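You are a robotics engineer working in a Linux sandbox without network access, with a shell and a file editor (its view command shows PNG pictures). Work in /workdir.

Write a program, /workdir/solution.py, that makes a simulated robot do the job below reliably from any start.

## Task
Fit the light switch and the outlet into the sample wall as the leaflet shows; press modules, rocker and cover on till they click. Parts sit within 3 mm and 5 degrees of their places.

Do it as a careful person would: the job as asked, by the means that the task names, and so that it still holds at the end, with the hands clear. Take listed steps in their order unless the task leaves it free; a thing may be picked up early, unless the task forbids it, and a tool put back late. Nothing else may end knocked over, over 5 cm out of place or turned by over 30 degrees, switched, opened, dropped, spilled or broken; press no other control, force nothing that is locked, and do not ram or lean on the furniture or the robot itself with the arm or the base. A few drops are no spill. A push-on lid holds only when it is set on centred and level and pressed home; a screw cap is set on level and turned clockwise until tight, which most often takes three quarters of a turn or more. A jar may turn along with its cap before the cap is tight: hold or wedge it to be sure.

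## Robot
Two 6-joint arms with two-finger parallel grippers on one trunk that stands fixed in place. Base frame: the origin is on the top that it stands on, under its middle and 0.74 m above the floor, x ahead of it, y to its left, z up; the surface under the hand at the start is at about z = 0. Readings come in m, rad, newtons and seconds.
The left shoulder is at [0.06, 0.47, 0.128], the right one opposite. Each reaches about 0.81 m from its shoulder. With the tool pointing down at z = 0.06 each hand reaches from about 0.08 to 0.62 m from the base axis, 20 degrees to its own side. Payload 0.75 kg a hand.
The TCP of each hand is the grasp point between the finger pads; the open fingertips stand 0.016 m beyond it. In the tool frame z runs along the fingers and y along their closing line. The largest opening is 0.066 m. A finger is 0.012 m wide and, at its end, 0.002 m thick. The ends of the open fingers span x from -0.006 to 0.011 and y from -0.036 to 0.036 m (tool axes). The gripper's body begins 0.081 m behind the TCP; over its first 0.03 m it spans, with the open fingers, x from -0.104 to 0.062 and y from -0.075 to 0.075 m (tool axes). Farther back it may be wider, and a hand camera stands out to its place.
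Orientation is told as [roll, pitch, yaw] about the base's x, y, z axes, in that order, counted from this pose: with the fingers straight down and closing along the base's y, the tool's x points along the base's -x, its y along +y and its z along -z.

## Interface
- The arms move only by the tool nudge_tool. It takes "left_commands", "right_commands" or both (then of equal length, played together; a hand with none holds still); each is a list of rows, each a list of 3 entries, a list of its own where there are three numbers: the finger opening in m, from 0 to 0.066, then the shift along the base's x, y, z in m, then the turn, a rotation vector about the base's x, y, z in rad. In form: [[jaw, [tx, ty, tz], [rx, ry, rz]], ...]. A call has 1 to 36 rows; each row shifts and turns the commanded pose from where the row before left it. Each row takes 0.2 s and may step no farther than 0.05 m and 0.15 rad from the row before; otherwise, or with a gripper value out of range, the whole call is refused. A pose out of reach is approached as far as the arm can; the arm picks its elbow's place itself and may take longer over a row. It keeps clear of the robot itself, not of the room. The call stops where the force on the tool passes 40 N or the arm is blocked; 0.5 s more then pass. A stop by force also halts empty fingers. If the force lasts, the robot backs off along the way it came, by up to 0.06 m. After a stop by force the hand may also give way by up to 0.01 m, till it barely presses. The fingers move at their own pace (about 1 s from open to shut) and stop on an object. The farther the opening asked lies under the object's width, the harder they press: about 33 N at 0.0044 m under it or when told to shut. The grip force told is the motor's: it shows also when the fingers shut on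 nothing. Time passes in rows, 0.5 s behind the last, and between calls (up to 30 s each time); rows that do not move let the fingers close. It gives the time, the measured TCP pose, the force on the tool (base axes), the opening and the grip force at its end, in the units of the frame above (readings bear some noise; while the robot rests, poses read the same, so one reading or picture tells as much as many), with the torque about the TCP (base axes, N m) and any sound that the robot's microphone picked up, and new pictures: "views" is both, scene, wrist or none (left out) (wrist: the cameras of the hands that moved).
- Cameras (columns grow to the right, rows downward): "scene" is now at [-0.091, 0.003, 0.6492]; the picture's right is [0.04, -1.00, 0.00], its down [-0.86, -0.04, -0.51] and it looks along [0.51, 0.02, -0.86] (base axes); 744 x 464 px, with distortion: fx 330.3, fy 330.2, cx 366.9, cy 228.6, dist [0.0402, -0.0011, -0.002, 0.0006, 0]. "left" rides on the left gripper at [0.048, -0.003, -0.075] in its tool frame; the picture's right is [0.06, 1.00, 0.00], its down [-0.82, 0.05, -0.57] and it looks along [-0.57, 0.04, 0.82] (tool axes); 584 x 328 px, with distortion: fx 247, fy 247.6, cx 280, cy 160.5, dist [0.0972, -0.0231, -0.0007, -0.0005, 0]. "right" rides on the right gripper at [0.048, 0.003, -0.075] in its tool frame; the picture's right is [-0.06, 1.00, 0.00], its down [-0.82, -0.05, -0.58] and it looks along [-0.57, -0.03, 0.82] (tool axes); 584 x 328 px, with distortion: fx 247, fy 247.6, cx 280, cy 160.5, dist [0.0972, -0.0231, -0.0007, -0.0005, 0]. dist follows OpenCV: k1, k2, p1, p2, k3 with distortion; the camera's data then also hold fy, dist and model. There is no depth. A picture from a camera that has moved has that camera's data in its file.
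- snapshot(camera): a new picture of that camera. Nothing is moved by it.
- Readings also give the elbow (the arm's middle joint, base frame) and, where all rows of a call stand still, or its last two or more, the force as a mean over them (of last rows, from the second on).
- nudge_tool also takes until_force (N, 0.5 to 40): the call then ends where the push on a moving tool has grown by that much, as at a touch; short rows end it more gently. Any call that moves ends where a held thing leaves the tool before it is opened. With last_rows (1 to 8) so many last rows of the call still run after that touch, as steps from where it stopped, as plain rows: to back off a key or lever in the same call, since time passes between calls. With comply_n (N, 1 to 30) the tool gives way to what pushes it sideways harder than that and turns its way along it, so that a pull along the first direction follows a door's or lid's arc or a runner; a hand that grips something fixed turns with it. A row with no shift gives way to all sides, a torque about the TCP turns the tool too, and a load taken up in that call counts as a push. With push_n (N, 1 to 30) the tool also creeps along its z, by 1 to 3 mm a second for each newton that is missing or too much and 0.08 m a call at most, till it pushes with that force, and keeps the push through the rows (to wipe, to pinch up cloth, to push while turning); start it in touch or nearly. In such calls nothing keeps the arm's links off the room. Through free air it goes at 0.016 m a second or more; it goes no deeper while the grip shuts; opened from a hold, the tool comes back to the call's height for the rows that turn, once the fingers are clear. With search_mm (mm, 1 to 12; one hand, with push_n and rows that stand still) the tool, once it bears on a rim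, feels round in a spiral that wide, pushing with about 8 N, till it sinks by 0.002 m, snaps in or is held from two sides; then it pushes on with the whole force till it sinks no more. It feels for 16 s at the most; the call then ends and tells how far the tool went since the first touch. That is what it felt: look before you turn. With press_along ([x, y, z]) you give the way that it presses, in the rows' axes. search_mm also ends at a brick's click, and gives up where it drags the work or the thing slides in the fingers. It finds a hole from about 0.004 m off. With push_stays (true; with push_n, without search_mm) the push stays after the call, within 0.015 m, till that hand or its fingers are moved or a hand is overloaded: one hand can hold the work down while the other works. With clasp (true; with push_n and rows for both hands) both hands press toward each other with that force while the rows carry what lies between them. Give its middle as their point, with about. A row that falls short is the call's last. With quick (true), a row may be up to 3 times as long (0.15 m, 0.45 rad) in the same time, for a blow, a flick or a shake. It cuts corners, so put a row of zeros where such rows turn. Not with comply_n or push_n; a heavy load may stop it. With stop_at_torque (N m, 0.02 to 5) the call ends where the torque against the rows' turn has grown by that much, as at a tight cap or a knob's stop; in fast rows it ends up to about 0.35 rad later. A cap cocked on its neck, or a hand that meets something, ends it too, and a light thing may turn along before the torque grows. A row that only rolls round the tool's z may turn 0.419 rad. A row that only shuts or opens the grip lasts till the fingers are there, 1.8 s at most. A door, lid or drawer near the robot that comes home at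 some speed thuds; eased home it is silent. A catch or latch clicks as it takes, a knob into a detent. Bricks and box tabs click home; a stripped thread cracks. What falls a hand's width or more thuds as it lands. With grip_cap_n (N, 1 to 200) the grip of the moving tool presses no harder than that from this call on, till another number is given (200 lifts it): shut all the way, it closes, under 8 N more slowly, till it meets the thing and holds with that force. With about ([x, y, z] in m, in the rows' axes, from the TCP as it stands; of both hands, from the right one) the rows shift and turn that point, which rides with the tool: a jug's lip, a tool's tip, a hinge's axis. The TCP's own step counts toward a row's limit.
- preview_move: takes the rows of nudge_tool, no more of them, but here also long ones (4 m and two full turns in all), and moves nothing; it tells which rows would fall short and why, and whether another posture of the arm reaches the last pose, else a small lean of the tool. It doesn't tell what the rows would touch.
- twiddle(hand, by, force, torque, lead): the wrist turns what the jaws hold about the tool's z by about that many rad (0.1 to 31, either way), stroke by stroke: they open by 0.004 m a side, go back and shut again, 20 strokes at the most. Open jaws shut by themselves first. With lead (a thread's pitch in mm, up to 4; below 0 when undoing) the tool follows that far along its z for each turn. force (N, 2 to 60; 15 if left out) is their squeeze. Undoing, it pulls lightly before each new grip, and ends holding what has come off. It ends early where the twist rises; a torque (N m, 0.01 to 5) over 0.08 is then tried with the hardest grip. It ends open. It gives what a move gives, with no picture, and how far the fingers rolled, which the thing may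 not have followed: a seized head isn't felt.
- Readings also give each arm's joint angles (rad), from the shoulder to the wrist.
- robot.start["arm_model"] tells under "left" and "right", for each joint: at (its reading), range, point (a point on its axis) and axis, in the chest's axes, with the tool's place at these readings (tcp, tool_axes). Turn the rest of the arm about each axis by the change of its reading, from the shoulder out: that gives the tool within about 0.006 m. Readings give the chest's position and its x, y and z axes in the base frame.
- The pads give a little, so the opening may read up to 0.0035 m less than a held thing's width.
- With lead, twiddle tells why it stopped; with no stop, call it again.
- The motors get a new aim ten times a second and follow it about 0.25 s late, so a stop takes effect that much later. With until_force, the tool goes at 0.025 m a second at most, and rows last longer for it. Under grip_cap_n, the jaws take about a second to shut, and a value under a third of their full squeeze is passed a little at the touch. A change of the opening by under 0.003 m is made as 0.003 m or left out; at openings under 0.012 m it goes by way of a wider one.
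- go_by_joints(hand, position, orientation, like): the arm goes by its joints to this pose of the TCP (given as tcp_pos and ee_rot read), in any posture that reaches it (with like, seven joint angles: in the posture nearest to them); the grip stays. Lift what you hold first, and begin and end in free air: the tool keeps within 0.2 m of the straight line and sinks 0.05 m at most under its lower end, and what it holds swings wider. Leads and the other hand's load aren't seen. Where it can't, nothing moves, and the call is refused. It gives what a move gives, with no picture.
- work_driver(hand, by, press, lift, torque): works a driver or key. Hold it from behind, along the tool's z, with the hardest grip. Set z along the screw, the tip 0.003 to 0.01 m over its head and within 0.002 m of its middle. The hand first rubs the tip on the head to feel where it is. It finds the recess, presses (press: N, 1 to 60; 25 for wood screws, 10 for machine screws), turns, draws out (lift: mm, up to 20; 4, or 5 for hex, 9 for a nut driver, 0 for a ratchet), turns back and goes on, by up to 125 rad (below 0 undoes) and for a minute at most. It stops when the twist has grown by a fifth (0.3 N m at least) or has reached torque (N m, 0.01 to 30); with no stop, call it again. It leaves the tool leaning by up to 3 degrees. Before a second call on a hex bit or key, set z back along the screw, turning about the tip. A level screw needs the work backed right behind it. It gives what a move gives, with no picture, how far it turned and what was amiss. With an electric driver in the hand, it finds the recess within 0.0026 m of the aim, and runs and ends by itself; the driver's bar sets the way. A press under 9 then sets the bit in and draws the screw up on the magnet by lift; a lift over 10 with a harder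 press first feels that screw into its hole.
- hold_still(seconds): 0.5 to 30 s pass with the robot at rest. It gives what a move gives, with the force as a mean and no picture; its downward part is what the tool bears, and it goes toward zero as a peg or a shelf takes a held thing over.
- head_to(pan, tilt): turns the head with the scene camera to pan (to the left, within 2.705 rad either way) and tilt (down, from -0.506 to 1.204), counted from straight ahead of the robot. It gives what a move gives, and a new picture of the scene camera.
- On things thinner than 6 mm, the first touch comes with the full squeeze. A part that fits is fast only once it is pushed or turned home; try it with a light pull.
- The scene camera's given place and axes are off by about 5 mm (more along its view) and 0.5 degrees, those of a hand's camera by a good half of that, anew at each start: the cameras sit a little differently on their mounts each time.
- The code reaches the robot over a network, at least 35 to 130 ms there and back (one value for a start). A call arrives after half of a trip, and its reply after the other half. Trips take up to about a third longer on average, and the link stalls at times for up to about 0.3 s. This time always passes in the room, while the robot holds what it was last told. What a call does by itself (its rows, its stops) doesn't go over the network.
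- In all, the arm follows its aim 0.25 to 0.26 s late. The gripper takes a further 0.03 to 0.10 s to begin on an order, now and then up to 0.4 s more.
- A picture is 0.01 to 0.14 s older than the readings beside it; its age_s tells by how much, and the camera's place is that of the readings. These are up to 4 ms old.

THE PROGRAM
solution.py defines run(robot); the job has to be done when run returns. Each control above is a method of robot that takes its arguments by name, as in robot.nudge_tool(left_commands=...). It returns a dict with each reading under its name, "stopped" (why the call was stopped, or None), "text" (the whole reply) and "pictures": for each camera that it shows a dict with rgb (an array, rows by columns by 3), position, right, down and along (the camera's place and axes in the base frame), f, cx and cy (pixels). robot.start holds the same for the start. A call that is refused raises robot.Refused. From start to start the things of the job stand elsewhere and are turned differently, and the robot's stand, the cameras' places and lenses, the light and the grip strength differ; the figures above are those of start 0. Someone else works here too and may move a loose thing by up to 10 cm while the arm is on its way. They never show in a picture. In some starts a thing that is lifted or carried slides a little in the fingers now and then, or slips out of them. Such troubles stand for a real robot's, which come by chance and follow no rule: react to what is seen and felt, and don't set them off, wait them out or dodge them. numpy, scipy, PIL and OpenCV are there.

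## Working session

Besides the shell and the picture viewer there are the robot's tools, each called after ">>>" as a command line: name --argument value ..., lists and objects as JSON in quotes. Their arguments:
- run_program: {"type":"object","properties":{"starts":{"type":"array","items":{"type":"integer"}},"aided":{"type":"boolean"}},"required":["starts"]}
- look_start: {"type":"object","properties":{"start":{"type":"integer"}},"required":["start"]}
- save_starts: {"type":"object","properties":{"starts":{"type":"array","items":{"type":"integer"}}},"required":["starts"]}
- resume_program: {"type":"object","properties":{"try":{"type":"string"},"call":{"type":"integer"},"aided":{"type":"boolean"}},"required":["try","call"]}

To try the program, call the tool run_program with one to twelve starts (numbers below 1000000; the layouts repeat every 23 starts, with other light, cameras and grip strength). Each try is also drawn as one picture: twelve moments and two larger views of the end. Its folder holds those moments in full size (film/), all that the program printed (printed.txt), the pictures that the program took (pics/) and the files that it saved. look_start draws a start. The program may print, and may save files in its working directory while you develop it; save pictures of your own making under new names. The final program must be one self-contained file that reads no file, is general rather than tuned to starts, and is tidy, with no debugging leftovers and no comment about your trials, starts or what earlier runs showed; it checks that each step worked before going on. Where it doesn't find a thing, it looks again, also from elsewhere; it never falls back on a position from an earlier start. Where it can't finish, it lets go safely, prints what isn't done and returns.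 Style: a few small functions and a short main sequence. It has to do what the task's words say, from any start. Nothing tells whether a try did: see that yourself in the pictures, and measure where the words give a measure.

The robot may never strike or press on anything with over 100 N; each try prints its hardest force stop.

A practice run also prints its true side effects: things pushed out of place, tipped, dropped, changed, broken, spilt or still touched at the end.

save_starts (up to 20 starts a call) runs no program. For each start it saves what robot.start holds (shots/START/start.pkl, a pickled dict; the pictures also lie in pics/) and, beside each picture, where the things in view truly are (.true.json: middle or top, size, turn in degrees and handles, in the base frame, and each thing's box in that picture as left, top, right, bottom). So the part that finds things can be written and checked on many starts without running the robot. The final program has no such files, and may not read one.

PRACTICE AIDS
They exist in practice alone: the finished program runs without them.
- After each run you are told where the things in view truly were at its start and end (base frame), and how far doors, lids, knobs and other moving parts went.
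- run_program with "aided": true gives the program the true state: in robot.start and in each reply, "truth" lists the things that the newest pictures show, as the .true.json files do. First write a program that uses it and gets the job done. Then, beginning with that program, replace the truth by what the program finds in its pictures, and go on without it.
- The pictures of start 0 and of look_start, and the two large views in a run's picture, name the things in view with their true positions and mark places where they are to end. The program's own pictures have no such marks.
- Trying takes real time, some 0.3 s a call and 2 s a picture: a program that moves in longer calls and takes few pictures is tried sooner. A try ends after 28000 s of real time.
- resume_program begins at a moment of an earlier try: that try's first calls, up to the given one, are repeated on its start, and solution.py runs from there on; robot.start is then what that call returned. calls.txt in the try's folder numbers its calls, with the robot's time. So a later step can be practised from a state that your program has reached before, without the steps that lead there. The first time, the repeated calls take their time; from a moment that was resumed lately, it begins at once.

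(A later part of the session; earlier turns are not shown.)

```bash
cd /workdir && cat src/b_vision.py
```

```text
# ---------------------------------------------------------------- seeing

def tones(colours):
    """Brightness and blueness on a log scale, which shadows and colour casts only shift."""
    c = np.maximum(colours, 0) + 8
    return np.stack([np.log(c.mean(-1)), np.log(c[..., 2] / c[..., 0])], -1)


def hidden(points, eye, blocks):
    """Which points have one of the blocks between them and the eye."""
    result = np.zeros(len(points), bool)
    ray = eye - points + 1e-9
    for low, high in blocks:
        a, b = (low - points) / ray, (high - points) / ray
        result |= np.maximum(a, b).min(1) > np.maximum(np.minimum(a, b).max(1), 0.004)
    return result


def camera_pose(picture):
    T = pose(picture["position"])
    axes = np.transpose([picture["right"], picture["down"], picture["along"]])
    T[:3, :3] = Rotation.from_matrix(axes).as_matrix()
    return T


class View:
    """A picture with its camera; `blind` marks pixels that must not be trusted."""

    def __init__(self, picture, camera=None):
        self.pose = camera_pose(picture) if camera is None else camera
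        self.image = cv2.GaussianBlur(picture["rgb"].astype(np.float32), (0, 0), 0.7)
        self.focus = np.array([picture["f"], picture.get("fy", picture["f"])])
        self.centre = np.array([picture["cx"], picture["cy"]])
        self.lens = picture.get("dist", np.zeros(5))
        self.size = np.array(self.image.shape[1::-1])
        self.blind = np.ones(self.image.shape[:2], np.uint8)
        self.blind[3:-3, 3:-3] = 0

    def pixels(self, T, points):
        """Pixels of points that are given in the frame T."""
        p = apply(inv(self.pose) @ T, points)
        x, y = (p[..., i] / np.maximum(p[..., 2], 1e-3) for i in (0, 1))
        k1, k2, p1, p2, k3 = self.lens
        r = np.minimum(x * x + y * y, 2.5)
        gain = 1 + r * (k1 + r * (k2 + r * k3))
        return self.centre + self.focus * np.stack([x * gain + 2 * p1 * x * y + p2 * (r + 2 * x * x),
                                                    y * gain + 2 * p2 * x * y + p1 * (r + 2 * y * y)], -1)

    def lookup(self, layer, pixels):
        index = np.clip(pixels + 0.5, 0, self.size - 1).astype(int)
        return layer[index[..., 1], index[..., 0]]

    def colours(self, pixels):
        grid = pixels.astype(np.float32)
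        return cv2.remap(self.image, grid[..., 0], grid[..., 1], cv2.INTER_CUBIC, borderMode=cv2.BORDER_REPLICATE)

    def ignore(self, T, corners, margin=4):
        """Distrust the pixels of the convex body with these corners."""
        hull = cv2.convexHull(np.clip(self.pixels(T, corners), -4000, 4000).astype(np.int32))
        cv2.fillPoly(self.blind, [hull], 1)
        cv2.polylines(self.blind, [hull], True, 1, 2 * margin)

    def outline(self, T, edges):
        """Pixels of edge points, with the directions along and out of the edge."""
        at = self.pixels(T, edges[:, :3])
        along = self.pixels(T, edges[:, :3] + 1e-4 * edges[:, 3:6]) - at
        along /= norm(along, axis=1, keepdims=True) + 1e-12
        return at, along, np.c_[-along[:, 1], along[:, 0]]

    def visible(self, T, edges, blocks=(), others=()):
        """Which edge points should show; `others` lists the (thing, pose) that may hide them."""
        points, eye = edges[:, :3], (inv(T) @ self.pose)[:3, 3]
        facing = np.cross(eye - points, edges[:, 3:6])[:, 2]
        seen = (edges[:, 6] * facing >= 0) & ~hidden(points, eye, blocks)
        for thing, place in others:
            body = [b + [[-MM, -MM, 0], [MM, MM, MM]] for b in solid(thing)]
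            seen &= ~hidden(apply(inv(place) @ T, points), (inv(place) @ self.pose)[:3, 3], body)
        return seen & (self.lookup(self.blind, self.pixels(T, points)) == 0)


def solid(thing):
    """Blocks that make up a thing's body."""
    if thing is WALL:
        return [block(thing.half, -WALL_HEIGHT / MM, 0)]
    if thing in (SWITCH, OUTLET):
        return [block((35, 35), 26, 28), block((26, 23), 0, 26), block((24, 23), 28, 36)]
    return [block(thing.half, 0, thing.top)]


def match_edges(view, T, edges, reach):
    """For each edge point, the step of the right contrast within `reach` pixels of it."""
    at, along, out = view.outline(T, edges)
    offsets = np.arange(-reach - 2, reach + 2.01, 0.5)
    across = at[:, None] + out[:, None] * offsets[:, None]
    profile = np.mean([view.colours(across + k * along[:, None]) for k in (-1, 0, 1)], 0)
    slope = norm(profile[:, 4:-2] - profile[:, 2:-4], axis=2)
    before, here, after = slope[:, :-2], slope[:, 1:-1], slope[:, 2:]
    tone = tones(profile)
    contrast = ((tone[:, :-8] - tone[:, 8:]) * edges[:, None, 7:9]).sum(2)
    offsets = offsets[4:-4]
    score = np.minimum(contrast, 0.6) * np.sqrt(here) * np.exp(-(offsets / reach) ** 2)
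    score *= (here >= before) & (here > after) & (here > 2.5) & (contrast > 0.12)
    best = np.arange(len(edges)), score.argmax(1)
    bend = np.minimum(before[best] - 2 * here[best] + after[best], -1e-6)
    offset = offsets[best[1]] + 0.25 * (before[best] - after[best]) / bend
    return at + out * offset[:, None], out, score[best] > 0


@dataclass
class Fit:
    pose: np.ndarray
    seen: np.ndarray        # edge points that should show
    found: np.ndarray       # those that do, within a pixel
    spread: np.ndarray      # uncertainty of the shift and the turn

    @property
    def share(self):
        return self.found.sum() / max(self.seen.sum(), 30)


def fit_edges(view, edges, guess, doubt, blocks=(), others=(), reaches=(6, 4, 2.5, 2), pivot=0.0):
    """Refine a pose until the edges lie on the picture's; `doubt` is the guess's, in mm and degrees."""
    stiffness = np.diag(1 / (np.array(doubt) * np.repeat([MM, DEG], 3)) ** 2)
    centre, T = up(pivot), guess
    found, normal = np.zeros(len(edges), bool), stiffness

    def moved(change):
        return T @ centre @ pose(change[:3], turn=change[3:]) @ inv(centre)

    for reach in reaches:
        seen = view.visible(T, edges, blocks, others)
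        if not seen.any():
            break
        target, out, matched = match_edges(view, T, edges[seen], reach)
        index, target, out = np.flatnonzero(seen)[matched], target[matched], out[matched]

        def miss(place):
            return ((view.pixels(place, edges[index, :3]) - target) * out).sum(1)

        for narrowing in (1, 1.5, 2, 2.5):
            error = miss(T)
            slopes = np.transpose([miss(moved(d)) - error for d in np.eye(6) * 1e-5]) / 1e-5
            scale = max(0.4 * reach / narrowing, 0.4)
            weight = (2 * scale * (1 + (error / scale) ** 2)) ** -2.0
            drift = difference(np.eye(4), inv(guess @ centre) @ T @ centre)
            normal = slopes.T @ (slopes * weight[:, None]) + stiffness
            T = moved(-np.linalg.solve(normal, slopes.T @ (weight * error) + stiffness @ drift))
        found[:] = False
        found[index] = abs(miss(T)) < 1
    return Fit(T, seen, found & seen, np.sqrt(np.diag(inv(normal))))


def search_edges(view, edges, guess, span, turn=0, rise=0):
    """The pose on a grid round the guess at which the edges have the most contrast."""
    edges = edges[::len(edges) // 120 + 1]
    tone = cv2.GaussianBlur(tones(view.image), (0, 0), 1.5)
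    steps = [np.arange(-(reach // 2), reach // 2 + 1) * 2 * MM for reach in (span, span, rise)]
    shifts = np.stack(np.meshgrid(*steps), -1).reshape(-1, 3)
    best = (-np.inf, guess)
    for yaw in np.arange(-(turn // 2), turn // 2 + 1) * 2 * DEG:
        T = guess @ pose(yaw=yaw)
        out = 3.5 * view.outline(T, edges)[2]
        at = view.pixels(T, edges[:, :3] + shifts[:, None])
        contrast = ((view.lookup(tone, at - out) - view.lookup(tone, at + out)) * edges[:, 7:9]).sum(-1)
        score = (np.clip(contrast, -0.1, 0.5) * (view.lookup(view.blind, at) == 0)).sum(1)
        if score.max() > best[0]:
            best = (score.max(), T @ pose(shifts[score.argmax()]))
    return best[1]


def track(view, thing, guess, doubt=(4, 4, 4, 2, 2, 3), others=(), span=0):
    """Fit a thing near its guessed pose, after a search over `span` mm if that is given."""
    if span:
        shown = view.visible(guess, thing.edges, thing.blocks, others)
        guess = search_edges(view, thing.edges[shown], guess, span, turn=6)
    return fit_edges(view, thing.edges, guess, doubt, thing.blocks, others, pivot=thing.top * MM)


CELL = 0.0025
TABLE = np.stack(np.meshgrid(np.arange(-0.12, 0.62, CELL), np.arange(-0.64, 0.64, CELL), [0.0]), -1)[:, :, 0]


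def colour_maps(view, height):
    """Where each kind of colour lies on a level plane, judged against the table's wood."""
    at = view.pixels(up(height), TABLE)
    known = view.lookup(view.blind, at) == 0
    tone = tones(view.colours(np.clip(at, -1, view.size)))
    warm = known & (abs(tone[..., 1] + 0.72) < 0.27) & (tone[..., 0] > 4)
    bright, blue = np.moveaxis(tone - (np.median(tone[warm], 0) if warm.any() else 0), -1, 0)

    def above(value, limit, blur):
        return np.clip((value - limit) / blur + 0.5, 0, 1) * known

    neutral = above(blue, 0.22, 0.2)
    plain = neutral * above(-blue, -0.68, 0.15)
    return {"wood": above(-abs(blue), -0.22, 0.2), "red": above(-blue, 0.3, 0.2), "blue": above(blue, 0.66, 0.2),
            "neutral": neutral, "pale": plain * above(bright, 0.1, 0.25), "grey": plain * above(-bright, -0.25, 0.2),
            "dark": above(-bright, 0.15, 0.25) * above(blue, 0.12, 0.2) * above(-blue, -0.72, 0.15)}


def spot(view, thing, base=0.0, allowed=True):
    """Best place for a thing's colour patches in a picture, as (score, pose)."""
    maps = colour_maps(view, base + 0.85 * thing.top * MM)
    reach = np.ceil((np.hypot(*thing.half) + 22) * MM / CELL)
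    x, y = np.meshgrid(*[np.arange(-reach, reach + 1) * CELL / MM] * 2)
    yaws = np.arange(-135, -44, 3) if thing is WALL else np.arange(0, 180, 5) if thing is FRAME else np.arange(0, 90, 6)
    best = (0.0, None)
    for yaw in yaws * DEG:
        score = np.ones(TABLE.shape[:2]) * allowed
        for colour, area in thing.patches:
            inside = area(x * np.cos(yaw) + y * np.sin(yaw), y * np.cos(yaw) - x * np.sin(yaw))
            score *= cv2.filter2D(maps[colour].astype(np.float32), -1, inside / np.float32(inside.sum()),
                                  borderType=cv2.BORDER_CONSTANT)
        if score.max() > best[0]:
            best = (score.max(), up(base) @ pose(TABLE.reshape(-1, 3)[score.argmax()], yaw))
    return best
```

```bash
cd /workdir && cat src/c_hand.py dev/exp1.py dev/hook.py dev/cal.py dev/vis1.py dev/mt.py
```

```text
# ---------------------------------------------------------------- moving
# A hand's pose is that of the point between its fingertips, with z up the fingers,
# y along their closing line and the camera on the side of -x.

TIP = pose((-0.0045, 0, -0.0153))
OPEN = 0.066
JOINTS = [0, 1, 3, 4, 5, 6]
FRICTION = np.array([7, 11, 10, 7, 4, 6]) * 1e-3    # rad by which a joint trails its command


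class Hand:
    def __init__(self, robot, side):
        self.robot, self.side = robot, side
        model, chest = robot.start["arm_model"][side], robot.start["chest position"]
        self.rest = np.array(model["at"])[JOINTS]
        self.pivots = np.array(model["point"])[JOINTS] + chest
        self.axes = np.array(model["axis"])[JOINTS]
        self.axes /= norm(self.axes, axis=1, keepdims=True)
        axes = Rotation.from_matrix(np.transpose(model["tool_axes"]) * (-1, 1, -1))
        self.rest_pose = pose(np.add(model["tcp"], chest), turn=axes.as_rotvec()) @ TIP
        self.shoulder = self.pivots[1]
        self.shift, self.skew = np.zeros(3), np.eye(4)      # true pose against the read one
        self.friction, self.lead = FRICTION.copy(), np.zeros(6)
        self.opening, self.view, self.mount = OPEN, None, None
        self.read(robot.start)

    def read(self, reply):
        self.reply = reply
        turn = Rotation.from_euler("xyz", reply[f"{self.side}_ee_rot"]).as_rotvec()
        self.reading = pose(reply[f"{self.side}_tcp_pos"], turn=turn) @ TIP
        self.angles = self.solve(self.reading, np.array(reply[f"{self.side}_joint angles"])[JOINTS])
        self.width = reply[f"{self.side}_grip_width"]
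        picture = reply["pictures"].get(self.side)
        if picture is not None and self.mount is not None:
            self.view = View(picture, self.pose @ self.mount)
            self.mask_fingers()

    @property
    def pose(self):
        return pose(self.shift) @ self.reading @ self.skew

    def correct(self, seen, known):
        """Learn where the hand truly is from a thing that is seen off its known pose."""
        true = known @ inv(seen) @ self.pose
        self.shift = true[:3, 3] - self.reading[:3, 3]
        self.skew = pose(turn=turn_of(inv(self.reading) @ true))
        self.view.pose = true @ self.mount

    def calibrate(self, picture):
        """Find the camera's true place on the hand from the fingertips in its picture."""
        view, edges = View(picture), finger_edges(self.width)
        guess = search_edges(view, edges, self.reading, span=8, rise=10)
        fit = fit_edges(view, edges, guess, (3, 3, 3, 0.3, 0.3, 0.3))
        self.mount = inv(fit.pose) @ view.pose
        return fit.share > 0.8

    def mask_fingers(self):
        y = self.width / MM / 2
        tip = [(-5, y, 0), (5, y, 0), (-5, y + 1.6, 0), (-17, y + 26, 60), (26, y + 5, 60), (26, y + 26, 60)]
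        root = [(-14, y + 14, 45), (-14, y + 70, 45), (60, y + 70, 75), (60, y + 6, 75), (21, y + 4, 45)]
        for corners in (tip, root):
            for side in (1, -1):
                self.view.ignore(self.pose, np.array(corners) * (1, side, 1) * MM)

    def chain(self, angles):
        """The hand's pose at these joint angles, and how it changes with each."""
        T, pivots, axes = np.eye(4), [], []
        for pivot, axis, change in zip(self.pivots, self.axes, angles - self.rest):
            pivots.append(apply(T, pivot))
            axes.append(T[:3, :3] @ axis)
            T = T @ pose(pivot, turn=axis * change) @ pose(-pivot)
        T = T @ self.rest_pose
        return T, np.c_[np.cross(axes, T[:3, 3] - pivots), axes].T

    def solve(self, goal, angles):
        for _ in range(6):
            T, slopes = self.chain(angles)
            error = difference(T, goal)
            if norm(error) < 1e-5:
                break
            step = np.linalg.solve(slopes.T @ slopes + 1e-5 * np.eye(6), slopes.T @ error)
            angles = angles + step * min(1, 0.4 / norm(step))
            angles[2] = max(angles[2], 0.1)
        return angles

    def stretch(self, position):
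        """Distance from shoulder to wrist with the fingertips at this position, pointing down."""
        return norm(np.add(position, (0, 0, 0.2153)) - self.shoulder)

    def bearing(self, position):
        return np.arctan2(position[1] - self.shoulder[1], position[0] - self.shoulder[0])

    def twist(self, T):
        return wrap(yaw_of(T) - self.bearing(T[:3, 3]))

    def path(self, start, goal, step):
        """Poses along a straight line, turning the way that keeps the wrist off its end stop."""
        ends = [np.r_[T[:3, 3], self.twist(T), turn_of(pose(yaw=-yaw_of(T)) @ T)] for T in (start, goal)]
        change = ends[1] - ends[0]
        turn = change[3] + self.bearing(goal[:3, 3]) - self.bearing(start[:3, 3])
        count = int(max(norm(change[:3]) / step, np.hypot(turn, norm(change[4:])) / 0.1)) + 1
        return [pose(p[:3], p[3] + self.bearing(p)) @ pose(turn=p[4:])
                for p in np.linspace(*ends, count + 1)[1:]]

    def as_read(self, T):
        return pose(-self.shift) @ T @ inv(self.skew)

    def rows(self, poses):
        """Rows that take the command through these poses, split where a step is too long."""
        rows = []
        for a, b in zip(poses, poses[1:]):
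            step = difference(a @ inv(TIP), b @ inv(TIP))
            count = int(max(norm(step[:3]) / 0.048, norm(step[3:]) / 0.145)) + 1
            rows += [[self.opening, (step[:3] / count).tolist(), (step[3:] / count).tolist()]] * count
        return rows

    def still(self, count=1):
        return [[self.opening, [0.0] * 3, [0.0] * 3]] * count

    def send(self, rows, look=False, **options):
        for first in range(0, len(rows), 36):
            views = "wrist" if look and first + 36 >= len(rows) else "none"
            self.read(self.robot.nudge_tool(**{f"{self.side}_commands": rows[first:first + 36]},
                                            views=views, **options))
            if self.reply["stopped"]:
                break
        if look and self.side not in self.reply["pictures"]:
            stopped = self.reply["stopped"]
            self.send(self.still(), look)
            self.reply["stopped"] = stopped

    def move(self, *goals, look=False, step=0.03, **options):
        """Go through the goals, commanding each joint ahead by as much as its friction holds it back."""
        start, angles, lead = self.angles, self.angles, self.lead
        poses, here = [self.chain(angles + lead)[0]], self.reading
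        for goal in map(self.as_read, goals):
            for point in self.path(here, goal, step):
                change = self.solve(point, angles) - angles
                ahead = np.where(abs(change) > 4e-4, np.sign(change) * self.friction, lead)
                if len(poses) == 1 and norm(ahead - lead) > 0.005:
                    poses.append(self.chain(angles + 0.8 * ahead + 0.2 * lead)[0])
                angles, lead = angles + change, ahead
                poses.append(self.chain(angles + lead)[0])
            here = goal
        self.send(self.rows(poses) + self.still(look), look, **options)
        self.learn_friction(start, angles, lead)

    def learn_friction(self, start, aim, lead):
        """Compare how far the joints went with how far they were meant to."""
        went, left = self.angles - start, lead + aim - self.angles
        if self.reply["stopped"]:
            self.lead = np.zeros(6)
            return
        moved = (abs(went) > 0.0015) & (went * lead > 0)
        if abs(aim - start).max() < 0.05:
            turned = (lead * self.lead < 0) & moved
            width = np.where(turned, abs(left - self.lead) / 2, self.friction)
            width = np.where(~moved & (abs(left) > self.friction), (abs(left) + self.friction) / 2, width)
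            self.friction = np.clip((self.friction + width) / 2, 0.4 * FRICTION, 2 * FRICTION)
        self.lead = np.where(moved, np.sign(lead) * self.friction, np.clip(left, -self.friction, self.friction))

    def grip(self, opening, look=False):
        self.opening = float(opening)
        self.send(self.still(2), look)

def run(robot):
    hands={s:Hand(robot,s) for s in ('left','right')}
    for s,h in hands.items():
        print(h.calibrate(robot.start['pictures'][s]), h.mount[:3,3])
        h.move(pose((0.3,0.4 if s=='left' else -0.4,0.24)))
    r=robot.head_to(pan=0,tilt=1.1); v=View(r['pictures']['scene'])
    W=track(v,WALL,spot(v,WALL,0.05)[1],(8,8,1,.3,.3,3)).pose; W=levelled(W,0.05)
    rng=np.random.default_rng(0)
    for s,x in (('left',-0.0355),('right',0.0355)):
        h=hands[s]; G=W@pose((x,0,0.03),np.pi/2)
        h.move(up(0.04)@G,look=True)
        f=track(h.view,WALL,W,(10,10,10,3,3,5),span=14); h.correct(f.pose,W)
        for k in range(6):
            g=G@pose(rng.uniform(-1,1,3)*0.004,turn=rng.uniform(-1,1,3)*0.02) if k else G
            for it in range(5):
                h.move(g,look=True); e0=difference(h.pose,g)
                f=track(h.view,WALL,W); h.correct(f.pose,W); e=difference(h.pose,g)
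                print(s,k,it,'read',e0*U,'true',e*U,f'{f.share:.2f}',h.friction*1e3)
                if norm(e[:2])<0.0003 and abs(e[2])<0.0006 and norm(e[3:])<0.4*DEG: break
        h.move(up(0.08)@G); 
        if s=='left': h.move(pose((0.3,0.4,0.24)))
    s,T=spot(v,OUTLET); h.move(up(0.13)@pose(T[:3,3]))
    h.move(up(0.09)@pose(T[:3,3]),look=True); s,T=spot(h.view,OUTLET); print(s,T[:3,3])
    y=wrap(yaw_of(T),np.pi/2)
    for yaw,tilt,d in ((y,-15,0.04),(y,10,0.04),(y+.6,20,0.04),(y+1.57,0,0.03),(y+1.57,40,0.05)):
        h.move(pose(T[:3,3],yaw)@up(0.036)@pose(turn=(0,-tilt*DEG,0))@up(d),look=True)
        track(h.view,OUTLET,T,span=14)
    h.move(up(0.13)@pose(T[:3,3]))

# ---- development logging
import pickle as _pk, time as _t
np.set_printoptions(linewidth=200,suppress=True,precision=2)
U=np.repeat([1/MM,1/DEG],3)
_LOG=[]; _VIEWS={}; _track=track; _vinit=View.__init__; _N=[0]
def _init(self,picture,camera=None):
    _vinit(self,picture,camera); self.picture=picture; _N[0]+=1; self.n=_N[0]
View.__init__=_init
def track(view,thing,guess,*a,**k):
    f=_track(view,thing,guess,*a,**k)
    _VIEWS[view.n]=view.picture
    _LOG.append(dict(n=view.n,cam=view.pose.copy(),blind=np.packbits(view.blind),thing=thing.name,guess=guess,pose=f.pose,seen=f.seen,found=f.found,spread=f.spread,a=[x for x in a if not isinstance(x,list)],others=[(t.name,p) for t,p in k.get('others',())]))
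    return f
_run=run
def run(robot):
    try: _run(robot)
    finally: _pk.dump((_LOG,_VIEWS),open('log.pkl','wb'))
import sys,pickle; sys.path.insert(0,'dev')
from vis1 import *
from scipy.optimize import least_squares
np.set_printoptions(linewidth=200,suppress=True,precision=2)
log=pickle.load(open('runs/005_start6/log.pkl','rb'))
PALE=(0,1);DARK=(-1,0);BRIGHT=(1,0);WARM=(0,-1)
def wall(d): return np.vstack([rect(d['a'],d['b'],0,PALE,-1,n=30),rect(d['a'],d['b'],-d['t'],PALE,1,n=30),*[rect(d['hx'],d['hy'],0,(-1,-.5),x=x,skip=5,n=15) for x in(-35.5,35.5)],*[circle(d['r'],0,DARK,x*d['sx'],y*d['sy'],12) for x in(-1,1) for y in (-1,1)]]),[]
def switch(d): return np.vstack([rect(35,35,d['zp'],PALE,-1,n=25,skip=4),rect(35,35,d['zp']-d['tp'],PALE,1,n=25,skip=4),rect(d['c'],d['cy'],d['zt'],PALE,-1,n=18),rect(d['c'],d['cy'],d['zp'],PALE,1,n=18),rect(d['px'],d['py'],36,WARM,n=8,skip=1.5)]),[((-23,-23,28),(23,23,35))]
def frame(d): return np.vstack([rect(76,40.5,d['zo'],(-.5,.5),-1,n=30,skip=5),rect(76,40.5,0,(-.5,.5),1,n=30,skip=5),*[rect(d['w'],d['w'],10.5,DARK,-1,x=x,n=15) for x in(-35.5,35.5)],*[rect(d['lx'],d['ly'],0,(.5,-.5),-1,x=x,n=15) for x in(-35.5,35.5)],*[rect(d['w'],d['w'],10.5,(.5,-.5),1,x=x,n=15) for x in(-35.5,35.5)],*[rect(d['lx'],d['ly'],d['lz'],(.5,-.5),1,x=x,n=15) for x in(-35.5,35.5)]]),[((-76,-40,0),(76,-28.5,10)),((-76,28.5,0),(76,40,10)),((-7,-40,0),(7,40,10)),((-76,-40,0),(-64,40,10)),((64,-40,0),(76,40,10))]
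def rocker(d): return np.vstack([rect(27.5,27.5,10.5,PALE,-1,n=20),rect(27.5,27.5,10.5,BRIGHT,1,n=20),rect(d['b'],d['b'],d['z0'],PALE,1,n=20),rect(d['lx'],d['ly'],10.5,(-1,-1),n=8,skip=0.)]),[]
def cover(d): return np.vstack([rect(27.5,27.5,20,PALE,-1,n=20),rect(27.5,27.5,20,BRIGHT,1,n=20),rect(d['b'],d['b'],d['z0'],PALE,1,n=20),circle(d['r'],20,DARK,n=40)]),[]
jobs={'wall':(wall,dict(a=120,b=75,t=12,hx=26.5,hy=23.5,r=4,sx=104,sy=50),[3,4,5,6,7,8,9,10,11],pose((0.295,0.05,0.05),yaw=-np.pi/2+0.02)),
'switch':(switch,dict(zp=28,tp=1.5,c=24,cy=23,zt=35,px=11,py=14),[80,81,82,83],pose((0.442,0.31,0),yaw=np.radians(-149))),
'frame':(frame,dict(zo=10,w=28,lx=25,ly=25,lz=3),[87,88,89,90],pose((0.147,0.269,0),yaw=np.radians(164))),
'rocker':(rocker,dict(b=27,z0=0,lx=15,ly=.8),[101,102,103,104],pose((0.165,-0.118,0),yaw=np.radians(-12))),
'cover':(cover,dict(b=27,z0=11,r=19.5),[108,109,110,111],pose((0.208,-0.252,0),yaw=np.radians(143)))}
for name in sys.argv[1:]:
    f,d,idx,T=jobs[name]; pics=[Pic(list(log[i]['r']['pictures'].values())[0]) for i in idx]; masks=[finger_mask(p) for p in pics]
    E,B=f(d); Cs=[fit(p,coarse(p,inv(p.T)@T,E,B,m,30,9),E,B,m,(14,8,5))[0] for p,m in zip(pics,masks)]
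    for it in range(3):
        E,B=f(d); out=[fit(p,C,E,B,m,(4,3,2)) for p,C,m in zip(pics,Cs,masks)]; Cs=[o[0] for o in out]; keys=list(d)
        def res(x):
            E=f(dict(zip(keys,x)))[0]; r=[]
            for k,(p,(C,i)) in enumerate(zip(pics,out)):
                r.append(((p.pixel(apply(C@twist(x[len(keys)+6*k:][:6]*1e-3),E[i['idx'],:3]))-i['q'])*i['n']).sum(1))
            return np.concatenate(r)
        s=least_squares(res,np.r_[list(d.values()),np.zeros(6*len(pics))],loss='cauchy',f_scale=0.3); d=dict(zip(keys,s.x))
        Cs=[C@twist(s.x[len(keys)+6*k:][:6]*1e-3) for k,C in enumerate(Cs)]
    print(name,{k:round(float(v),2) for k,v in d.items()},np.median(np.abs(s.fun)))
    for p,(C,i) in zip(pics,out):
        M=p.T@C; print('  ',M[:3,3]*1e3,np.degrees(Rot.from_matrix(M[:3,:3]@T[:3,:3].T).as_rotvec()),round(i['frac'],2),i['sd']*1e3)
    ims=[draw(p,C,E,i,1.5) for p,(C,i) in zip(pics,out)][:4]
    if name!='wall': ims=[i[:300,220:660] for i in ims]; cv2.imwrite(f'dev/c_{name}.png',np.hstack(ims))
    else: cv2.imwrite(f'dev/c_{name}.png',np.vstack([np.hstack(ims[:2]),np.hstack(ims[2:])]))
    if name=='wall':
        ims=[rectify(p,C,0,-0.075,0.075,-0.07,-0.04,0.0001) for p,C in zip(pics,Cs)]
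        im=np.vstack([ims[2],ims[8]]).clip(0,255).astype(np.uint8)[...,::-1].copy()
        for x in range(-70,71,10): cv2.line(im,((x+75)*10,0),((x+75)*10,600),(255,0,0),1); cv2.putText(im,str(x),((x+75)*10+2,20),0,.5,(255,0,0))
        for y in (-45,-50,-55,-60,-65): cv2.line(im,(0,(-40-y)*10),(1500,(-40-y)*10),(255,0,0),1)
        cv2.imwrite('dev/text.png',im)
from vis0 import *
MM=1e-3
def line(a,b,z,look,facing=0,step=2.):
    a,b=np.array(a,float),np.array(b,float); L=np.linalg.norm(b-a); t=(b-a)/L; n=max(int(L/step),1)
    P=a+np.outer((np.arange(n)+.5)/n,b-a)
    return np.c_[P*MM,np.tile([z*MM,t[1],-t[0],0,facing,*look],(n,1))]
def rect(hx,hy,z,look,facing=0,x=0,skip=3.,step=2.,n=None):
    out=[]
    for k,(a,b) in enumerate([((-hx+skip,-hy),(hx-skip,-hy)),((hx,-hy+skip),(hx,hy-skip)),((hx-skip,hy),(-hx+skip,hy)),((-hx,hy-skip),(-hx,-hy+skip))]):
        L=np.hypot(a[0]-b[0],a[1]-b[1])
        out.append(line((a[0]+x,a[1]),(b[0]+x,b[1]),z,look,facing,step if n is None else L/(n+.01)))
    return np.vstack(out)
def circle(r,z,look,x=0,y=0,n=32,facing=0):
    a=np.arange(n)*2*np.pi/n; c,s=np.cos(a),np.sin(a)
    return np.c_[(x+r*c)*MM,(y+r*s)*MM,np.full(n,z*MM),c,s,0*c,np.tile([facing,*look],(n,1))]
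def feats(c):
    c=np.maximum(c,0)+8
    return np.stack([np.log(c.mean(-1)),np.log(c[...,2]/c[...,0])],-1)
def hidden(P,eye,boxes):
    h=np.zeros(len(P),bool)
    for lo,hi in boxes:
        d=eye-P; d=np.where(np.abs(d)<1e-9,1e-9,d)
        a,b=(np.array(lo)*MM-P)/d,(np.array(hi)*MM-P)/d
        t0,t1=np.minimum(a,b).max(1),np.maximum(a,b).min(1)
        h|=(t1>np.maximum(t0,0.004))
    return h
def finger_mask(pic):
    d=(pic.smooth.max(-1)<55).astype(np.uint8); d[:85]=0
    n,l=cv2.connectedComponents(cv2.morphologyEx(d,cv2.MORPH_OPEN,np.ones((5,5))))
    m=np.isin(l,[k for k in (l[320,40],l[320,540],l[150,5],l[160,578]) if k])
    return cv2.dilate(m.astype(np.uint8),np.ones((9,9)))>0
def project(pic,C,E):
    uv=pic.pixel(apply(C,E[:,:3])); t=pic.pixel(apply(C,E[:,:3]+1e-4*np.c_[-E[:,4],E[:,3],0*E[:,3]]))-uv
    t/=np.linalg.norm(t,axis=1,keepdims=True)+1e-12; n=np.c_[-t[:,1],t[:,0]]
    return uv,t,n
def visible(pic,C,E,boxes,mask):
    eye=inv(C)[:3,3]; P=E[:,:3]; d=eye-P; toward=(d*E[:,3:6]).sum(1)/np.linalg.norm(d,axis=1)
    uv=pic.pixel(apply(C,P)); H,W=pic.rgb.shape[:2]
    ok=(uv>3).all(1)&(uv<[W-4,H-4]).all(1)&(apply(C,P)[:,2]>0.02)&(E[:,6]*toward>=0)&~hidden(P,eye,boxes)
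    if mask is not None:
        i=np.clip(uv,0,[W-1,H-1]).astype(int); ok&=~mask[i[:,1],i[:,0]]
    return ok
def match(pic,C,E,reach):
    uv,t,n=project(pic,C,E)
    s=np.arange(-reach-2,reach+2.01,0.5)
    prof=np.mean([pic.sample(uv[:,None]+n[:,None]*s[None,:,None]+k*t[:,None]) for k in (-1,0,1)],0)
    g=np.linalg.norm(prof[:,2:]-prof[:,:-2],axis=2)[:,2:-2]
    f=feats(prof); resp=((f[:,:-8]-f[:,8:])*E[:,None,7:9]).sum(2)
    peak=(g[:,1:-1]>=g[:,:-2])&(g[:,1:-1]>g[:,2:])&(g[:,1:-1]>2.5)
    s=s[4:-4]; score=np.where(peak&(resp>0.12),np.minimum(resp,0.6)*np.sqrt(g[:,1:-1])*np.exp(-.5*(s/reach)**2*2),0)
    k=score.argmax(1); i=np.arange(len(E)); a,b,c=g[i,k],g[i,k+1],g[i,k+2]
    off=s[k]+0.25*(a-c)/np.minimum(a-2*b+c,-1e-6)
    ok=score[i,k]>0
    return uv+n*np.where(ok,off,0)[:,None],n,ok
def fit(pic,C,E,boxes=(),mask=None,reaches=(8,5,3,2,2),sig=(10,10,10,5,5,5)):
    C0=C; W=1/(np.array(sig)*[MM,MM,MM,*[np.pi/180]*3])
    for reach in reaches:
        vis=visible(pic,C,E,boxes,mask); e=E[vis]
        q,n,ok=match(pic,C,e,reach); P,q,n=e[ok,:3],q[ok],n[ok]
        for it in range(4):
            res=lambda C:((pic.pixel(apply(C,P))-q)*n).sum(1)
            r=res(C); J=np.stack([(res(C@twist(d))-r)/1e-5 for d in np.eye(6)*1e-5],1)
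            sc=max(reach*0.4/(1+it*.5),0.4); w=1/(1+(r/sc)**2)**2/sc**2/4
            D=inv(C0)@C; x=np.r_[D[:3,3],Rot.from_matrix(D[:3,:3]).as_rotvec()]
            A=J.T@(J*w[:,None])+np.diag(W**2)
            C=C@twist(-np.linalg.solve(A,J.T@(w*r)+W**2*x))
    r=res(C); idx=np.where(vis)[0][ok]; good=np.abs(r)<1
    return C,dict(idx=idx,q=q,n=n,r=r,vis=vis,frac=good.sum()/max(vis.sum(),1),sd=np.sqrt(np.diag(inv(A))))
def coarse(pic,C,E,boxes,mask,span,turn,step=3,dturn=3):
    e=E[visible(pic,C,E,boxes,None)]; e=e[::max(len(e)//90,1)]
    F=cv2.GaussianBlur(feats(pic.rgb),(0,0),1.5); best=(-1,None)
    g=np.arange(-span,span+.1,step)*MM; D=np.stack(np.meshgrid(g,g,[0]),-1).reshape(-1,3)
    H,W=F.shape[:2]
    def at(uv):
        return F[np.clip(uv[...,1],0,H-1).astype(int),np.clip(uv[...,0],0,W-1).astype(int)]
    for a in np.radians(np.arange(-turn,turn+.1,dturn)):
        Ca=C@pose(yaw=a); n=project(pic,Ca,e)[2]*4
        uv=pic.pixel(apply(Ca,e[None,:,:3]+D[:,None]))+.5
        r=np.clip(((at(uv-n)-at(uv+n))*e[:,7:9]).sum(-1),-0.1,0.5)
        if mask is not None: r*=~mask[np.clip(uv[...,1],0,H-1).astype(int),np.clip(uv[...,0],0,W-1).astype(int)]
        s=r.mean(1); k=s.argmax()
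        if s[k]>best[0]: best=(s[k],Ca@pose(D[k]))
    return best[1]
def draw(pic,C,E,info=None,sc=2):
    im=cv2.resize(pic.rgb.astype(np.uint8)[...,::-1],None,fx=sc,fy=sc,interpolation=cv2.INTER_CUBIC)
    uv=(pic.pixel(apply(C,E[:,:3]))+.5)*sc-.5
    good=set(info['idx'][np.abs(info['r'])<1]) if info else ()
    for i,u in enumerate(uv):
        if info and not info['vis'][i]: continue
        cv2.circle(im,tuple(np.round(u*4).astype(int)),4,(0,255,0) if i in good else (0,0,255),-1,cv2.LINE_AA,2)
    return im
import sys,cv2,numpy as np
# mt.py out cols scale rot files...
out,cols,sc,rot=sys.argv[1],int(sys.argv[2]),float(sys.argv[3]),int(sys.argv[4])
ims=[]
for f in sys.argv[5:]:
    im=cv2.imread(f)
    if rot: im=im[::-1,::-1].copy()
    im=cv2.resize(im,None,fx=sc,fy=sc,interpolation=cv2.INTER_CUBIC if sc>1 else cv2.INTER_AREA)
    cv2.putText(im,f.split('/')[-1][:-4],(4,14),0,0.5,(0,255,255),1)
    ims.append(im)
H=max(i.shape[0] for i in ims);W=max(i.shape[1] for i in ims)
ims=[np.pad(i,((0,H-i.shape[0]),(0,W-i.shape[1]),(0,0))) for i in ims]
while len(ims)%cols: ims.append(ims[0]*0)
cv2.imwrite(out,np.vstack([np.hstack(ims[j:j+cols]) for j in range(0,len(ims),cols)]))
```

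```bash
cd /workdir && cat runs/006_start8/printed.txt | head -90; ls runs/006_start8 runs/006_start8/pics | head -30; ls start0/pics pics; cat shots/0/pics/000_scene.true.json | head -100
```

```text
True [-0.05 -0.    0.1 ]
True [-0.05  0.    0.09]
left 0 0 read [ 0.19 -2.38  2.49  0.15 -0.79 -1.19] true [ 0.05 -2.75  3.08  0.16 -0.87 -1.08] 1.00 [ 7. 11. 10.  7.  4.  6.]
left 0 1 read [-0.6   0.36 -2.   -0.53  0.48  1.23] true [-0.43  0.73 -2.2  -0.49  0.48  1.21] 1.00 [ 5.69 11.    6.98  3.79  3.14  3.09]
left 0 2 read [-1.03  0.19  1.17  0.44  0.11 -0.2 ] true [-0.92  0.16  1.01  0.46  0.16 -0.18] 1.00 [ 4.96 10.53  5.22  3.09  3.14  3.26]
left 0 3 read [ 1.44 -1.29  0.19 -0.16 -0.1  -0.27] true [ 1.3  -1.39  0.41 -0.16 -0.14 -0.28] 1.00 [ 4.68 11.49  6.92  3.08  3.12  3.26]
left 0 4 read [-0.13 -0.53 -0.17 -0.22 -0.03  0.01] true [-0.08 -0.76 -0.29 -0.25  0.05  0.1 ] 1.00 [ 4.68 11.49  6.92  3.08  3.12  3.37]
left 1 0 read [ 0.42  1.6  -1.55  0.16 -0.02  0.01] true [ 0.31  1.66 -1.16  0.21 -0.16 -0.01] 1.00 [ 4.68 11.49  8.48  2.8   3.98  3.7 ]
left 1 1 read [-0.46 -0.24  0.66  0.2   0.12 -0.01] true [-0.23 -0.07  0.59  0.14  0.13  0.02] 1.00 [ 4.68 10.99  8.48  2.87  3.98  4.08]
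left 2 0 read [-0.36 -0.87 -0.59  0.    0.06  0.04] true [-0.69 -0.8  -0.82  0.02  0.05 -0.13] 1.00 [ 4.68 10.99  8.48  2.87  3.98  4.08]
left 2 1 read [-0.23  1.95 -0.04  0.25 -0.18 -0.03] true [-0.11  1.92  0.22  0.22 -0.05 -0.03] 1.00 [ 4.68 10.99  8.48  2.8   4.17  4.08]
left 2 2 read [ 1.54 -2.97  0.7  -0.8  -0.24  0.2 ] true [ 1.5  -3.    0.6  -0.77 -0.32  0.27] 1.00 [ 5.   10.95  7.71  2.8   2.79  4.08]
left 2 3 read [-1.27  2.19 -1.44  0.53  0.33 -0.2 ] true [-1.08  2.23 -1.59  0.44  0.34 -0.24] 1.00 [ 5.03 10.95  6.77  2.8   1.6   3.15]
left 2 4 read [ 1.16  0.3   0.76  0.05 -0.18  0.12] true [ 1.08  0.24  0.99  0.13 -0.21  0.07] 1.00 [ 5.29 10.95  6.19  2.8   1.97  2.64]
left 3 0 read [ 0.01 -1.14  0.78 -0.22 -0.07  0.1 ] true [ 0.12 -1.03  0.59 -0.18 -0.08  0.21] 1.00 [ 5.29 10.95  6.7   2.8   2.36  3.17]
left 3 1 read [ 0.1   0.56 -0.21  0.05 -0.01 -0.09] true [ 0.04  0.42 -0.26  0.02  0.05 -0.1 ] 1.00 [ 5.29 10.95  6.7   2.8   2.48  3.17]
left 3 2 read [-0.66 -0.55  1.84  0.13  0.05 -0.11] true [-0.76 -0.36  2.06  0.16  0.04 -0.09] 1.00 [ 4.63 10.95  4.95  2.8   2.48  2.93]
left 3 3 read [ 1.9  -1.57  0.34 -0.52 -0.16  0.23] true [ 1.72 -1.62  0.26 -0.67 -0.2   0.15] 1.00 [ 3.91 10.95  5.58  2.8   1.85  2.93]
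left 3 4 read [ 0.89  0.31 -0.13 -0.22 -0.07  0.02] true [ 1.16  0.32  0.07 -0.13 -0.06  0.09] 1.00 [ 4.53 11.41  6.43  3.1   3.16  3.64]
left 4 0 read [-1.87  1.12 -0.56  0.41  0.45 -0.15] true [-1.94  1.21 -0.89  0.51  0.4  -0.11] 1.00 [ 4.75 11.41  6.43  2.8   3.16  3.12]
left 4 1 read [ 2.17 -1.61  0.02 -0.29 -0.78 -0.07] true [ 2.25 -1.78  0.14 -0.41 -0.67 -0.17] 1.00 [ 5.24 11.39  6.43  2.8   2.83  3.8 ]
left 4 2 read [-1.88  2.21  0.15  0.46  0.57  0.25] true [-1.77  2.34 -0.14  0.45  0.55  0.35] 1.00 [ 5.24 11.39  5.9   2.8   2.9   3.14]
left 4 3 read [ 0.36 -0.27 -0.71 -0.14 -0.34 -0.2 ] true [ 0.41 -0.43 -0.3  -0.08 -0.39 -0.2 ] 1.00 [ 4.9  11.76  7.05  2.8   2.08  2.77]
left 4 4 read [-0.01 -0.4  -0.26 -0.28  0.07  0.1 ] true [-0.1  -0.42 -0.31 -0.29  0.14  0.09] 1.00 [ 4.59 12.03  7.73  2.8   3.33  2.77]
left 5 0 read [-0.31 -0.13  0.82  0.07 -0.05  0.04] true [-0.56 -0.07  0.76  0.11 -0.04 -0.03] 1.00 [ 4.59 12.03  7.73  2.8   3.33  2.77]
left 5 1 read [ 0.43  1.33 -2.33  0.11  0.02 -0.03] true [ 0.35  1.5  -2.16  0.05  0.04 -0.03] 1.00 [ 4.59 12.03  7.73  3.    3.33  2.77]
left 5 2 read [-1.41 -0.21  1.16  0.38  0.28  0.01] true [-1.31 -0.28  0.69  0.44  0.29 -0.07] 1.00 [ 3.94 12.03  5.6   3.    3.44  2.4 ]
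left 5 3 read [ 0.38 -3.29  1.83 -0.79 -0.4  -0.18] true [ 0.44 -3.22  2.08 -0.79 -0.42 -0.1 ] 1.00 [ 4.56 11.34  6.21  3.    2.52  2.4 ]
left 5 4 read [ 1.66  1.17  1.01 -0.   -0.1   0.04] true [ 1.69  1.37  0.92 -0.03 -0.03 -0.04] 1.00 [ 4.56 11.81  6.21  2.8   2.11  2.4 ]
right 0 0 read [-2.15  2.15  3.82  0.07  0.22  0.27] true [-2.07  2.13  4.29  0.31  0.28  0.63] 1.00 [ 7. 11. 10.  7.  4.  6.]
right 0 1 read [ 2.91 -1.27 -3.48 -0.22 -0.72  0.1 ] true [ 3.01 -1.24 -3.62 -0.27 -0.62  0.09] 1.00 [ 7.   11.    6.84  3.76  3.5   6.38]
right 0 2 read [-4.7   2.02  1.04 -0.1   0.18 -0.08] true [-4.9   1.96  1.05 -0.14  0.14 -0.09] 1.00 [ 4.83 11.42  5.19  3.34  2.02  6.38]
right 0 3 read [ 3.26 -0.69  0.94  0.13 -0.11  0.21] true [ 3.33 -0.64  0.95  0.23 -0.06  0.24] 1.00 [ 3.39 11.55  6.18  3.34  2.13  4.05]
right 0 4 read [-0.13 -0.92 -2.26 -0.41 -0.19  0.33] true [-0.03 -1.03 -2.17 -0.39 -0.24  0.31] 1.00 [ 2.93 11.14  6.18  3.34  2.42  4.95]
right 1 0 read [-0.12 -0.35  2.14  0.2   0.22 -0.63] true [-0.17 -0.26  2.23  0.21  0.2  -0.57] 1.00 [ 3.42 11.14  6.27  2.8   2.42  4.95]
right 1 1 read [ 1.47  2.83  1.1   0.81 -0.37  0.37] true [ 1.38  2.96  1.09  0.74 -0.41  0.39] 0.99 [ 3.51 11.14  6.27  2.93  3.24  3.31]
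right 1 2 read [-2.13 -1.9  -1.97 -0.69  0.39 -0.  ] true [-1.88 -2.24 -1.93 -0.69  0.5  -0.01] 1.00 [ 3.51 11.14  5.73  2.93  2.36  2.94]
right 1 3 read [-0.06  0.34  0.15 -0.03  0.05  0.02] true [-0.17  0.58  0.    0.02  0.01  0.01] 1.00 [ 3.51 11.68  4.62  2.87  3.13  2.99]
right 1 4 read [ 0.45  0.3   1.    0.07 -0.05  0.01] true [ 0.26  0.42  0.71  0.04 -0.13  0.01] 1.00 [ 3.51 11.68  5.61  2.87  3.67  2.99]
right 2 0 read [-0.54  0.12 -0.87 -0.03  0.21  0.  ] true [-0.47  0.21 -0.8   0.02  0.27 -0.15] 1.00 [ 3.51 11.68  5.61  2.87  3.67  2.99]
right 2 1 read [ 0.47 -1.11 -0.53 -0.02 -0.24  0.02] true [ 0.49 -1.24 -0.21 -0.08 -0.26  0.05] 1.00 [ 3.53 11.68  5.61  2.8   3.67  2.99]
right 2 2 read [-1.32 -1.05  1.51 -0.11  0.14  0.05] true [-1.45 -1.16  1.3  -0.09  0.2   0.06] 1.00 [ 3.53 12.96  6.66  2.8   2.76  3.04]
right 2 3 read [ 0.67  0.71  0.47  0.17 -0.22  0.07] true [ 0.81  1.04  0.59  0.14 -0.24  0.06] 1.00 [ 3.61 12.96  6.66  2.8   2.07  3.24]
right 2 4 read [-0.47  0.3  -2.09 -0.07  0.06 -0.12] true [-0.44 -0.14 -2.23 -0.08  0.06 -0.08] 1.00 [ 3.82 13.58  6.05  2.8   2.07  3.24]
right 3 0 read [-0.92 -0.29 -0.32 -0.28  0.29  0.09] true [-0.97 -0.14 -0.07 -0.31  0.27  0.3 ] 1.00 [ 3.82 13.58  6.05  2.8   2.07  3.24]
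right 3 1 read [ 0.86  0.81  0.91 -0.11 -0.2   0.37] true [ 0.85  0.68  0.75 -0.07 -0.24  0.23] 1.00 [ 4.   14.83  9.04  2.8   3.84  4.63]
right 3 2 read [-1.23 -0.09  0.08  0.23  0.09 -0.5 ] true [-0.98  0.08  0.14  0.18  0.11 -0.41] 1.00 [ 4.22 14.83  9.04  2.8   3.84  4.63]
right 3 3 read [ 0.68  0.05 -0.26 -0.15  0.24  0.09] true [ 0.45  0.12  0.16 -0.07  0.28  0.08] 1.00 [ 4.22 13.35  6.57  3.52  2.02  3.56]
right 3 4 read [ 0.83  0.59  0.21  0.23 -0.43  0.33] true [ 0.89  0.38  0.02  0.21 -0.46  0.3 ] 1.00 [ 3.97 12.63  5.42  3.52  2.18  4.58]
right 4 0 read [-0.81 -0.51  0.74 -0.02  0.24  0.02] true [-0.79 -0.24  0.35 -0.02  0.28 -0.14] 1.00 [ 3.97 12.63  5.42  3.52  2.18  4.58]
right 4 1 read [-0.6  -0.47  0.25 -0.14  0.29 -0.14] true [-0.52 -0.46  0.27 -0.08  0.22 -0.1 ] 1.00 [ 4.17 12.95  6.2   4.41  3.75  4.94]
right 4 2 read [ 0.55  0.24  0.42 -0.02 -0.42  0.08] true [ 0.37 -0.02  0.06 -0.07 -0.35  0.09] 1.00 [ 4.17 12.95  6.2   4.41  3.75  5.15]
right 4 3 read [-1.71  0.08 -0.49 -0.01  0.34  0.2 ] true [-1.74  0.02  0.    0.01  0.39  0.16] 1.00 [ 4.37 13.02  6.74  3.09  3.55  5.15]
right 4 4 read [ 1.52  0.77  0.16  0.14 -0.19 -0.07] true [ 1.67  0.8  -0.23  0.16 -0.22  0.06] 1.00 [ 4.37 13.02  6.74  2.8   3.39  5.13]
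right 5 0 read [-2.41 -0.35 -0.11 -0.13  0.26 -0.18] true [-2.33  0.01  0.55 -0.14  0.24 -0.19] 1.00 [ 4.37 13.02  6.74  2.8   3.39  5.13]
right 5 1 read [ 1.44  0.19 -0.96  0.24 -0.02  0.22] true [ 1.37  0.21 -1.06  0.22 -0.04  0.23] 0.98 [ 3.64 13.02  5.94  3.23  1.85  3.43]
right 5 2 read [ 1.29 -1.11 -1.27 -0.24 -0.11  0.21] true [ 0.97 -1.31 -1.45 -0.27 -0.13  0.26] 1.00 [ 4.06 13.02  6.39  3.23  1.92  4.72]
right 5 3 read [-2.05  0.82 -0.72  0.06  0.36 -0.3 ] true [-1.85  0.83 -0.72  0.11  0.36 -0.31] 1.00 [ 4.06 13.02  6.39  2.8   1.92  4.72]
right 5 4 read [ 1.62  0.73  2.41  0.19 -0.68  0.04] true [ 1.61  0.73  2.36  0.26 -0.65  0.12] 0.98 [ 4.46 11.61  6.39  2.8   2.55  5.15]
0.823268430368358 [ 0.34 -0.19  0.  ]
runs/006_start8:
calls.txt
film
film.png
log.pkl
pics
printed.txt
solution.py

runs/006_start8/pics:
000_left.json
000_left.png
000_right.json
000_right.png
000_scene.json
000_scene.png
003_scene.json
003_scene.png
004_left.json
004_left.png
005_left.json
005_left.png
007_left.json
007_left.png
008_left.json
008_left.png
009_left.json
009_left.png
010_left.json
010_left.png
pics:

start0/pics:
000_left.json
000_left.png
000_right.json
000_right.png
000_scene.json
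000_scene.png
{"time_s": 0.0, "things": [{"name": "double frame", "centre": [0.261, 0.357, 0.005], "size": [0.152, 0.081, 0.01], "yaw": 56.0, "tilt": 0, "foot_top_z": [0.0, 0.011], "box": [181, 205, 256, 266]}, {"name": "switch module", "centre": [0.146, -0.022, 0.018], "size": [0.07, 0.07, 0.036], "yaw": 29.0, "tilt": 0, "foot_top_z": [0.0, 0.036], "box": [364, 264, 411, 308]}, {"name": "outlet module", "centre": [0.285, -0.143, 0.018], "size": [0.07, 0.07, 0.036], "yaw": -24.0, "tilt": 0, "foot_top_z": [0.0, 0.036], "box": [423, 211, 463, 246]}, {"name": "switch rocker", "centre": [0.232, -0.34, 0.005], "size": [0.055, 0.055, 0.01], "yaw": 104.0, "tilt": 0, "foot_top_z": [0.0, 0.011], "box": [518, 242, 557, 272]}, {"name": "outlet cover", "centre": [0.117, -0.182, 0.01], "size": [0.055, 0.055, 0.02], "yaw": 71.0, "tilt": 0, "foot_top_z": [0.0, 0.02], "box": [451, 287, 486, 324]}, {"name": "switch and outlet leaflet", "centre": [0.566, 0.011, 0.133], "size": [0.42, 0.193, 0.265], "yaw": -86.0, "tilt": 0, "foot_top_z": [0.0, 0.265], "box": [287, 24, 479, 171]}, {"name": "new cartridge", "centre": [0.25, -0.54, 0.032], "size": [0.035, 0.035, 0.064], "yaw": -90.0, "tilt": 0, "foot_top_z": [0.0, 0.064], "box": [623, 237, 659, 262]}]}
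```

View /workdir/start0/pics/000_scene.png

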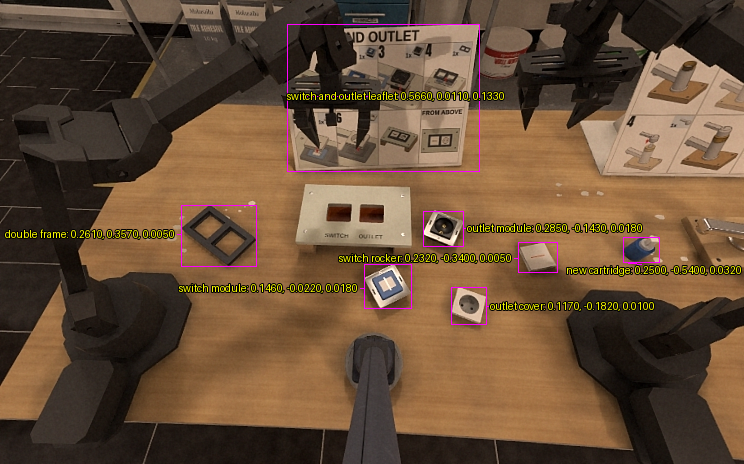

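```bash
cd /workdir && ls runs/006_start8/pics/*.png | tail -7; ls runs/002_start1 runs/002_start1/*; ls runs/004_start0/pics/*.png | head -40; python3 dev/mt.py dev/a.png 2 1.5 0 $(ls runs/006_start8/pics/*.png | tail -6)
```

```text
runs/006_start8/pics/077_right.png
runs/006_start8/pics/081_right.png
runs/006_start8/pics/082_right.png
runs/006_start8/pics/084_right.png
runs/006_start8/pics/085_right.png
runs/006_start8/pics/086_right.png
runs/006_start8/pics/088_right.png
runs/002_start1:
pics

runs/002_start1/pics:
000_left.json
000_left.png
000_right.json
000_right.png
000_scene.json
000_scene.png
runs/004_start0/pics/000_left.png
runs/004_start0/pics/000_right.png
runs/004_start0/pics/000_scene.png
runs/004_start0/pics/003_scene.png
runs/004_start0/pics/004_left.png
runs/004_start0/pics/005_left.png
runs/004_start0/pics/006_left.png
runs/004_start0/pics/008_left.png
runs/004_start0/pics/009_left.png
runs/004_start0/pics/010_left.png
runs/004_start0/pics/011_left.png
runs/004_start0/pics/013_left.png
runs/004_start0/pics/017_left.png
runs/004_start0/pics/020_right.png
runs/004_start0/pics/023_right.png
runs/004_start0/pics/025_right.png
runs/004_start0/pics/027_right.png
runs/004_start0/pics/028_scene.png
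```

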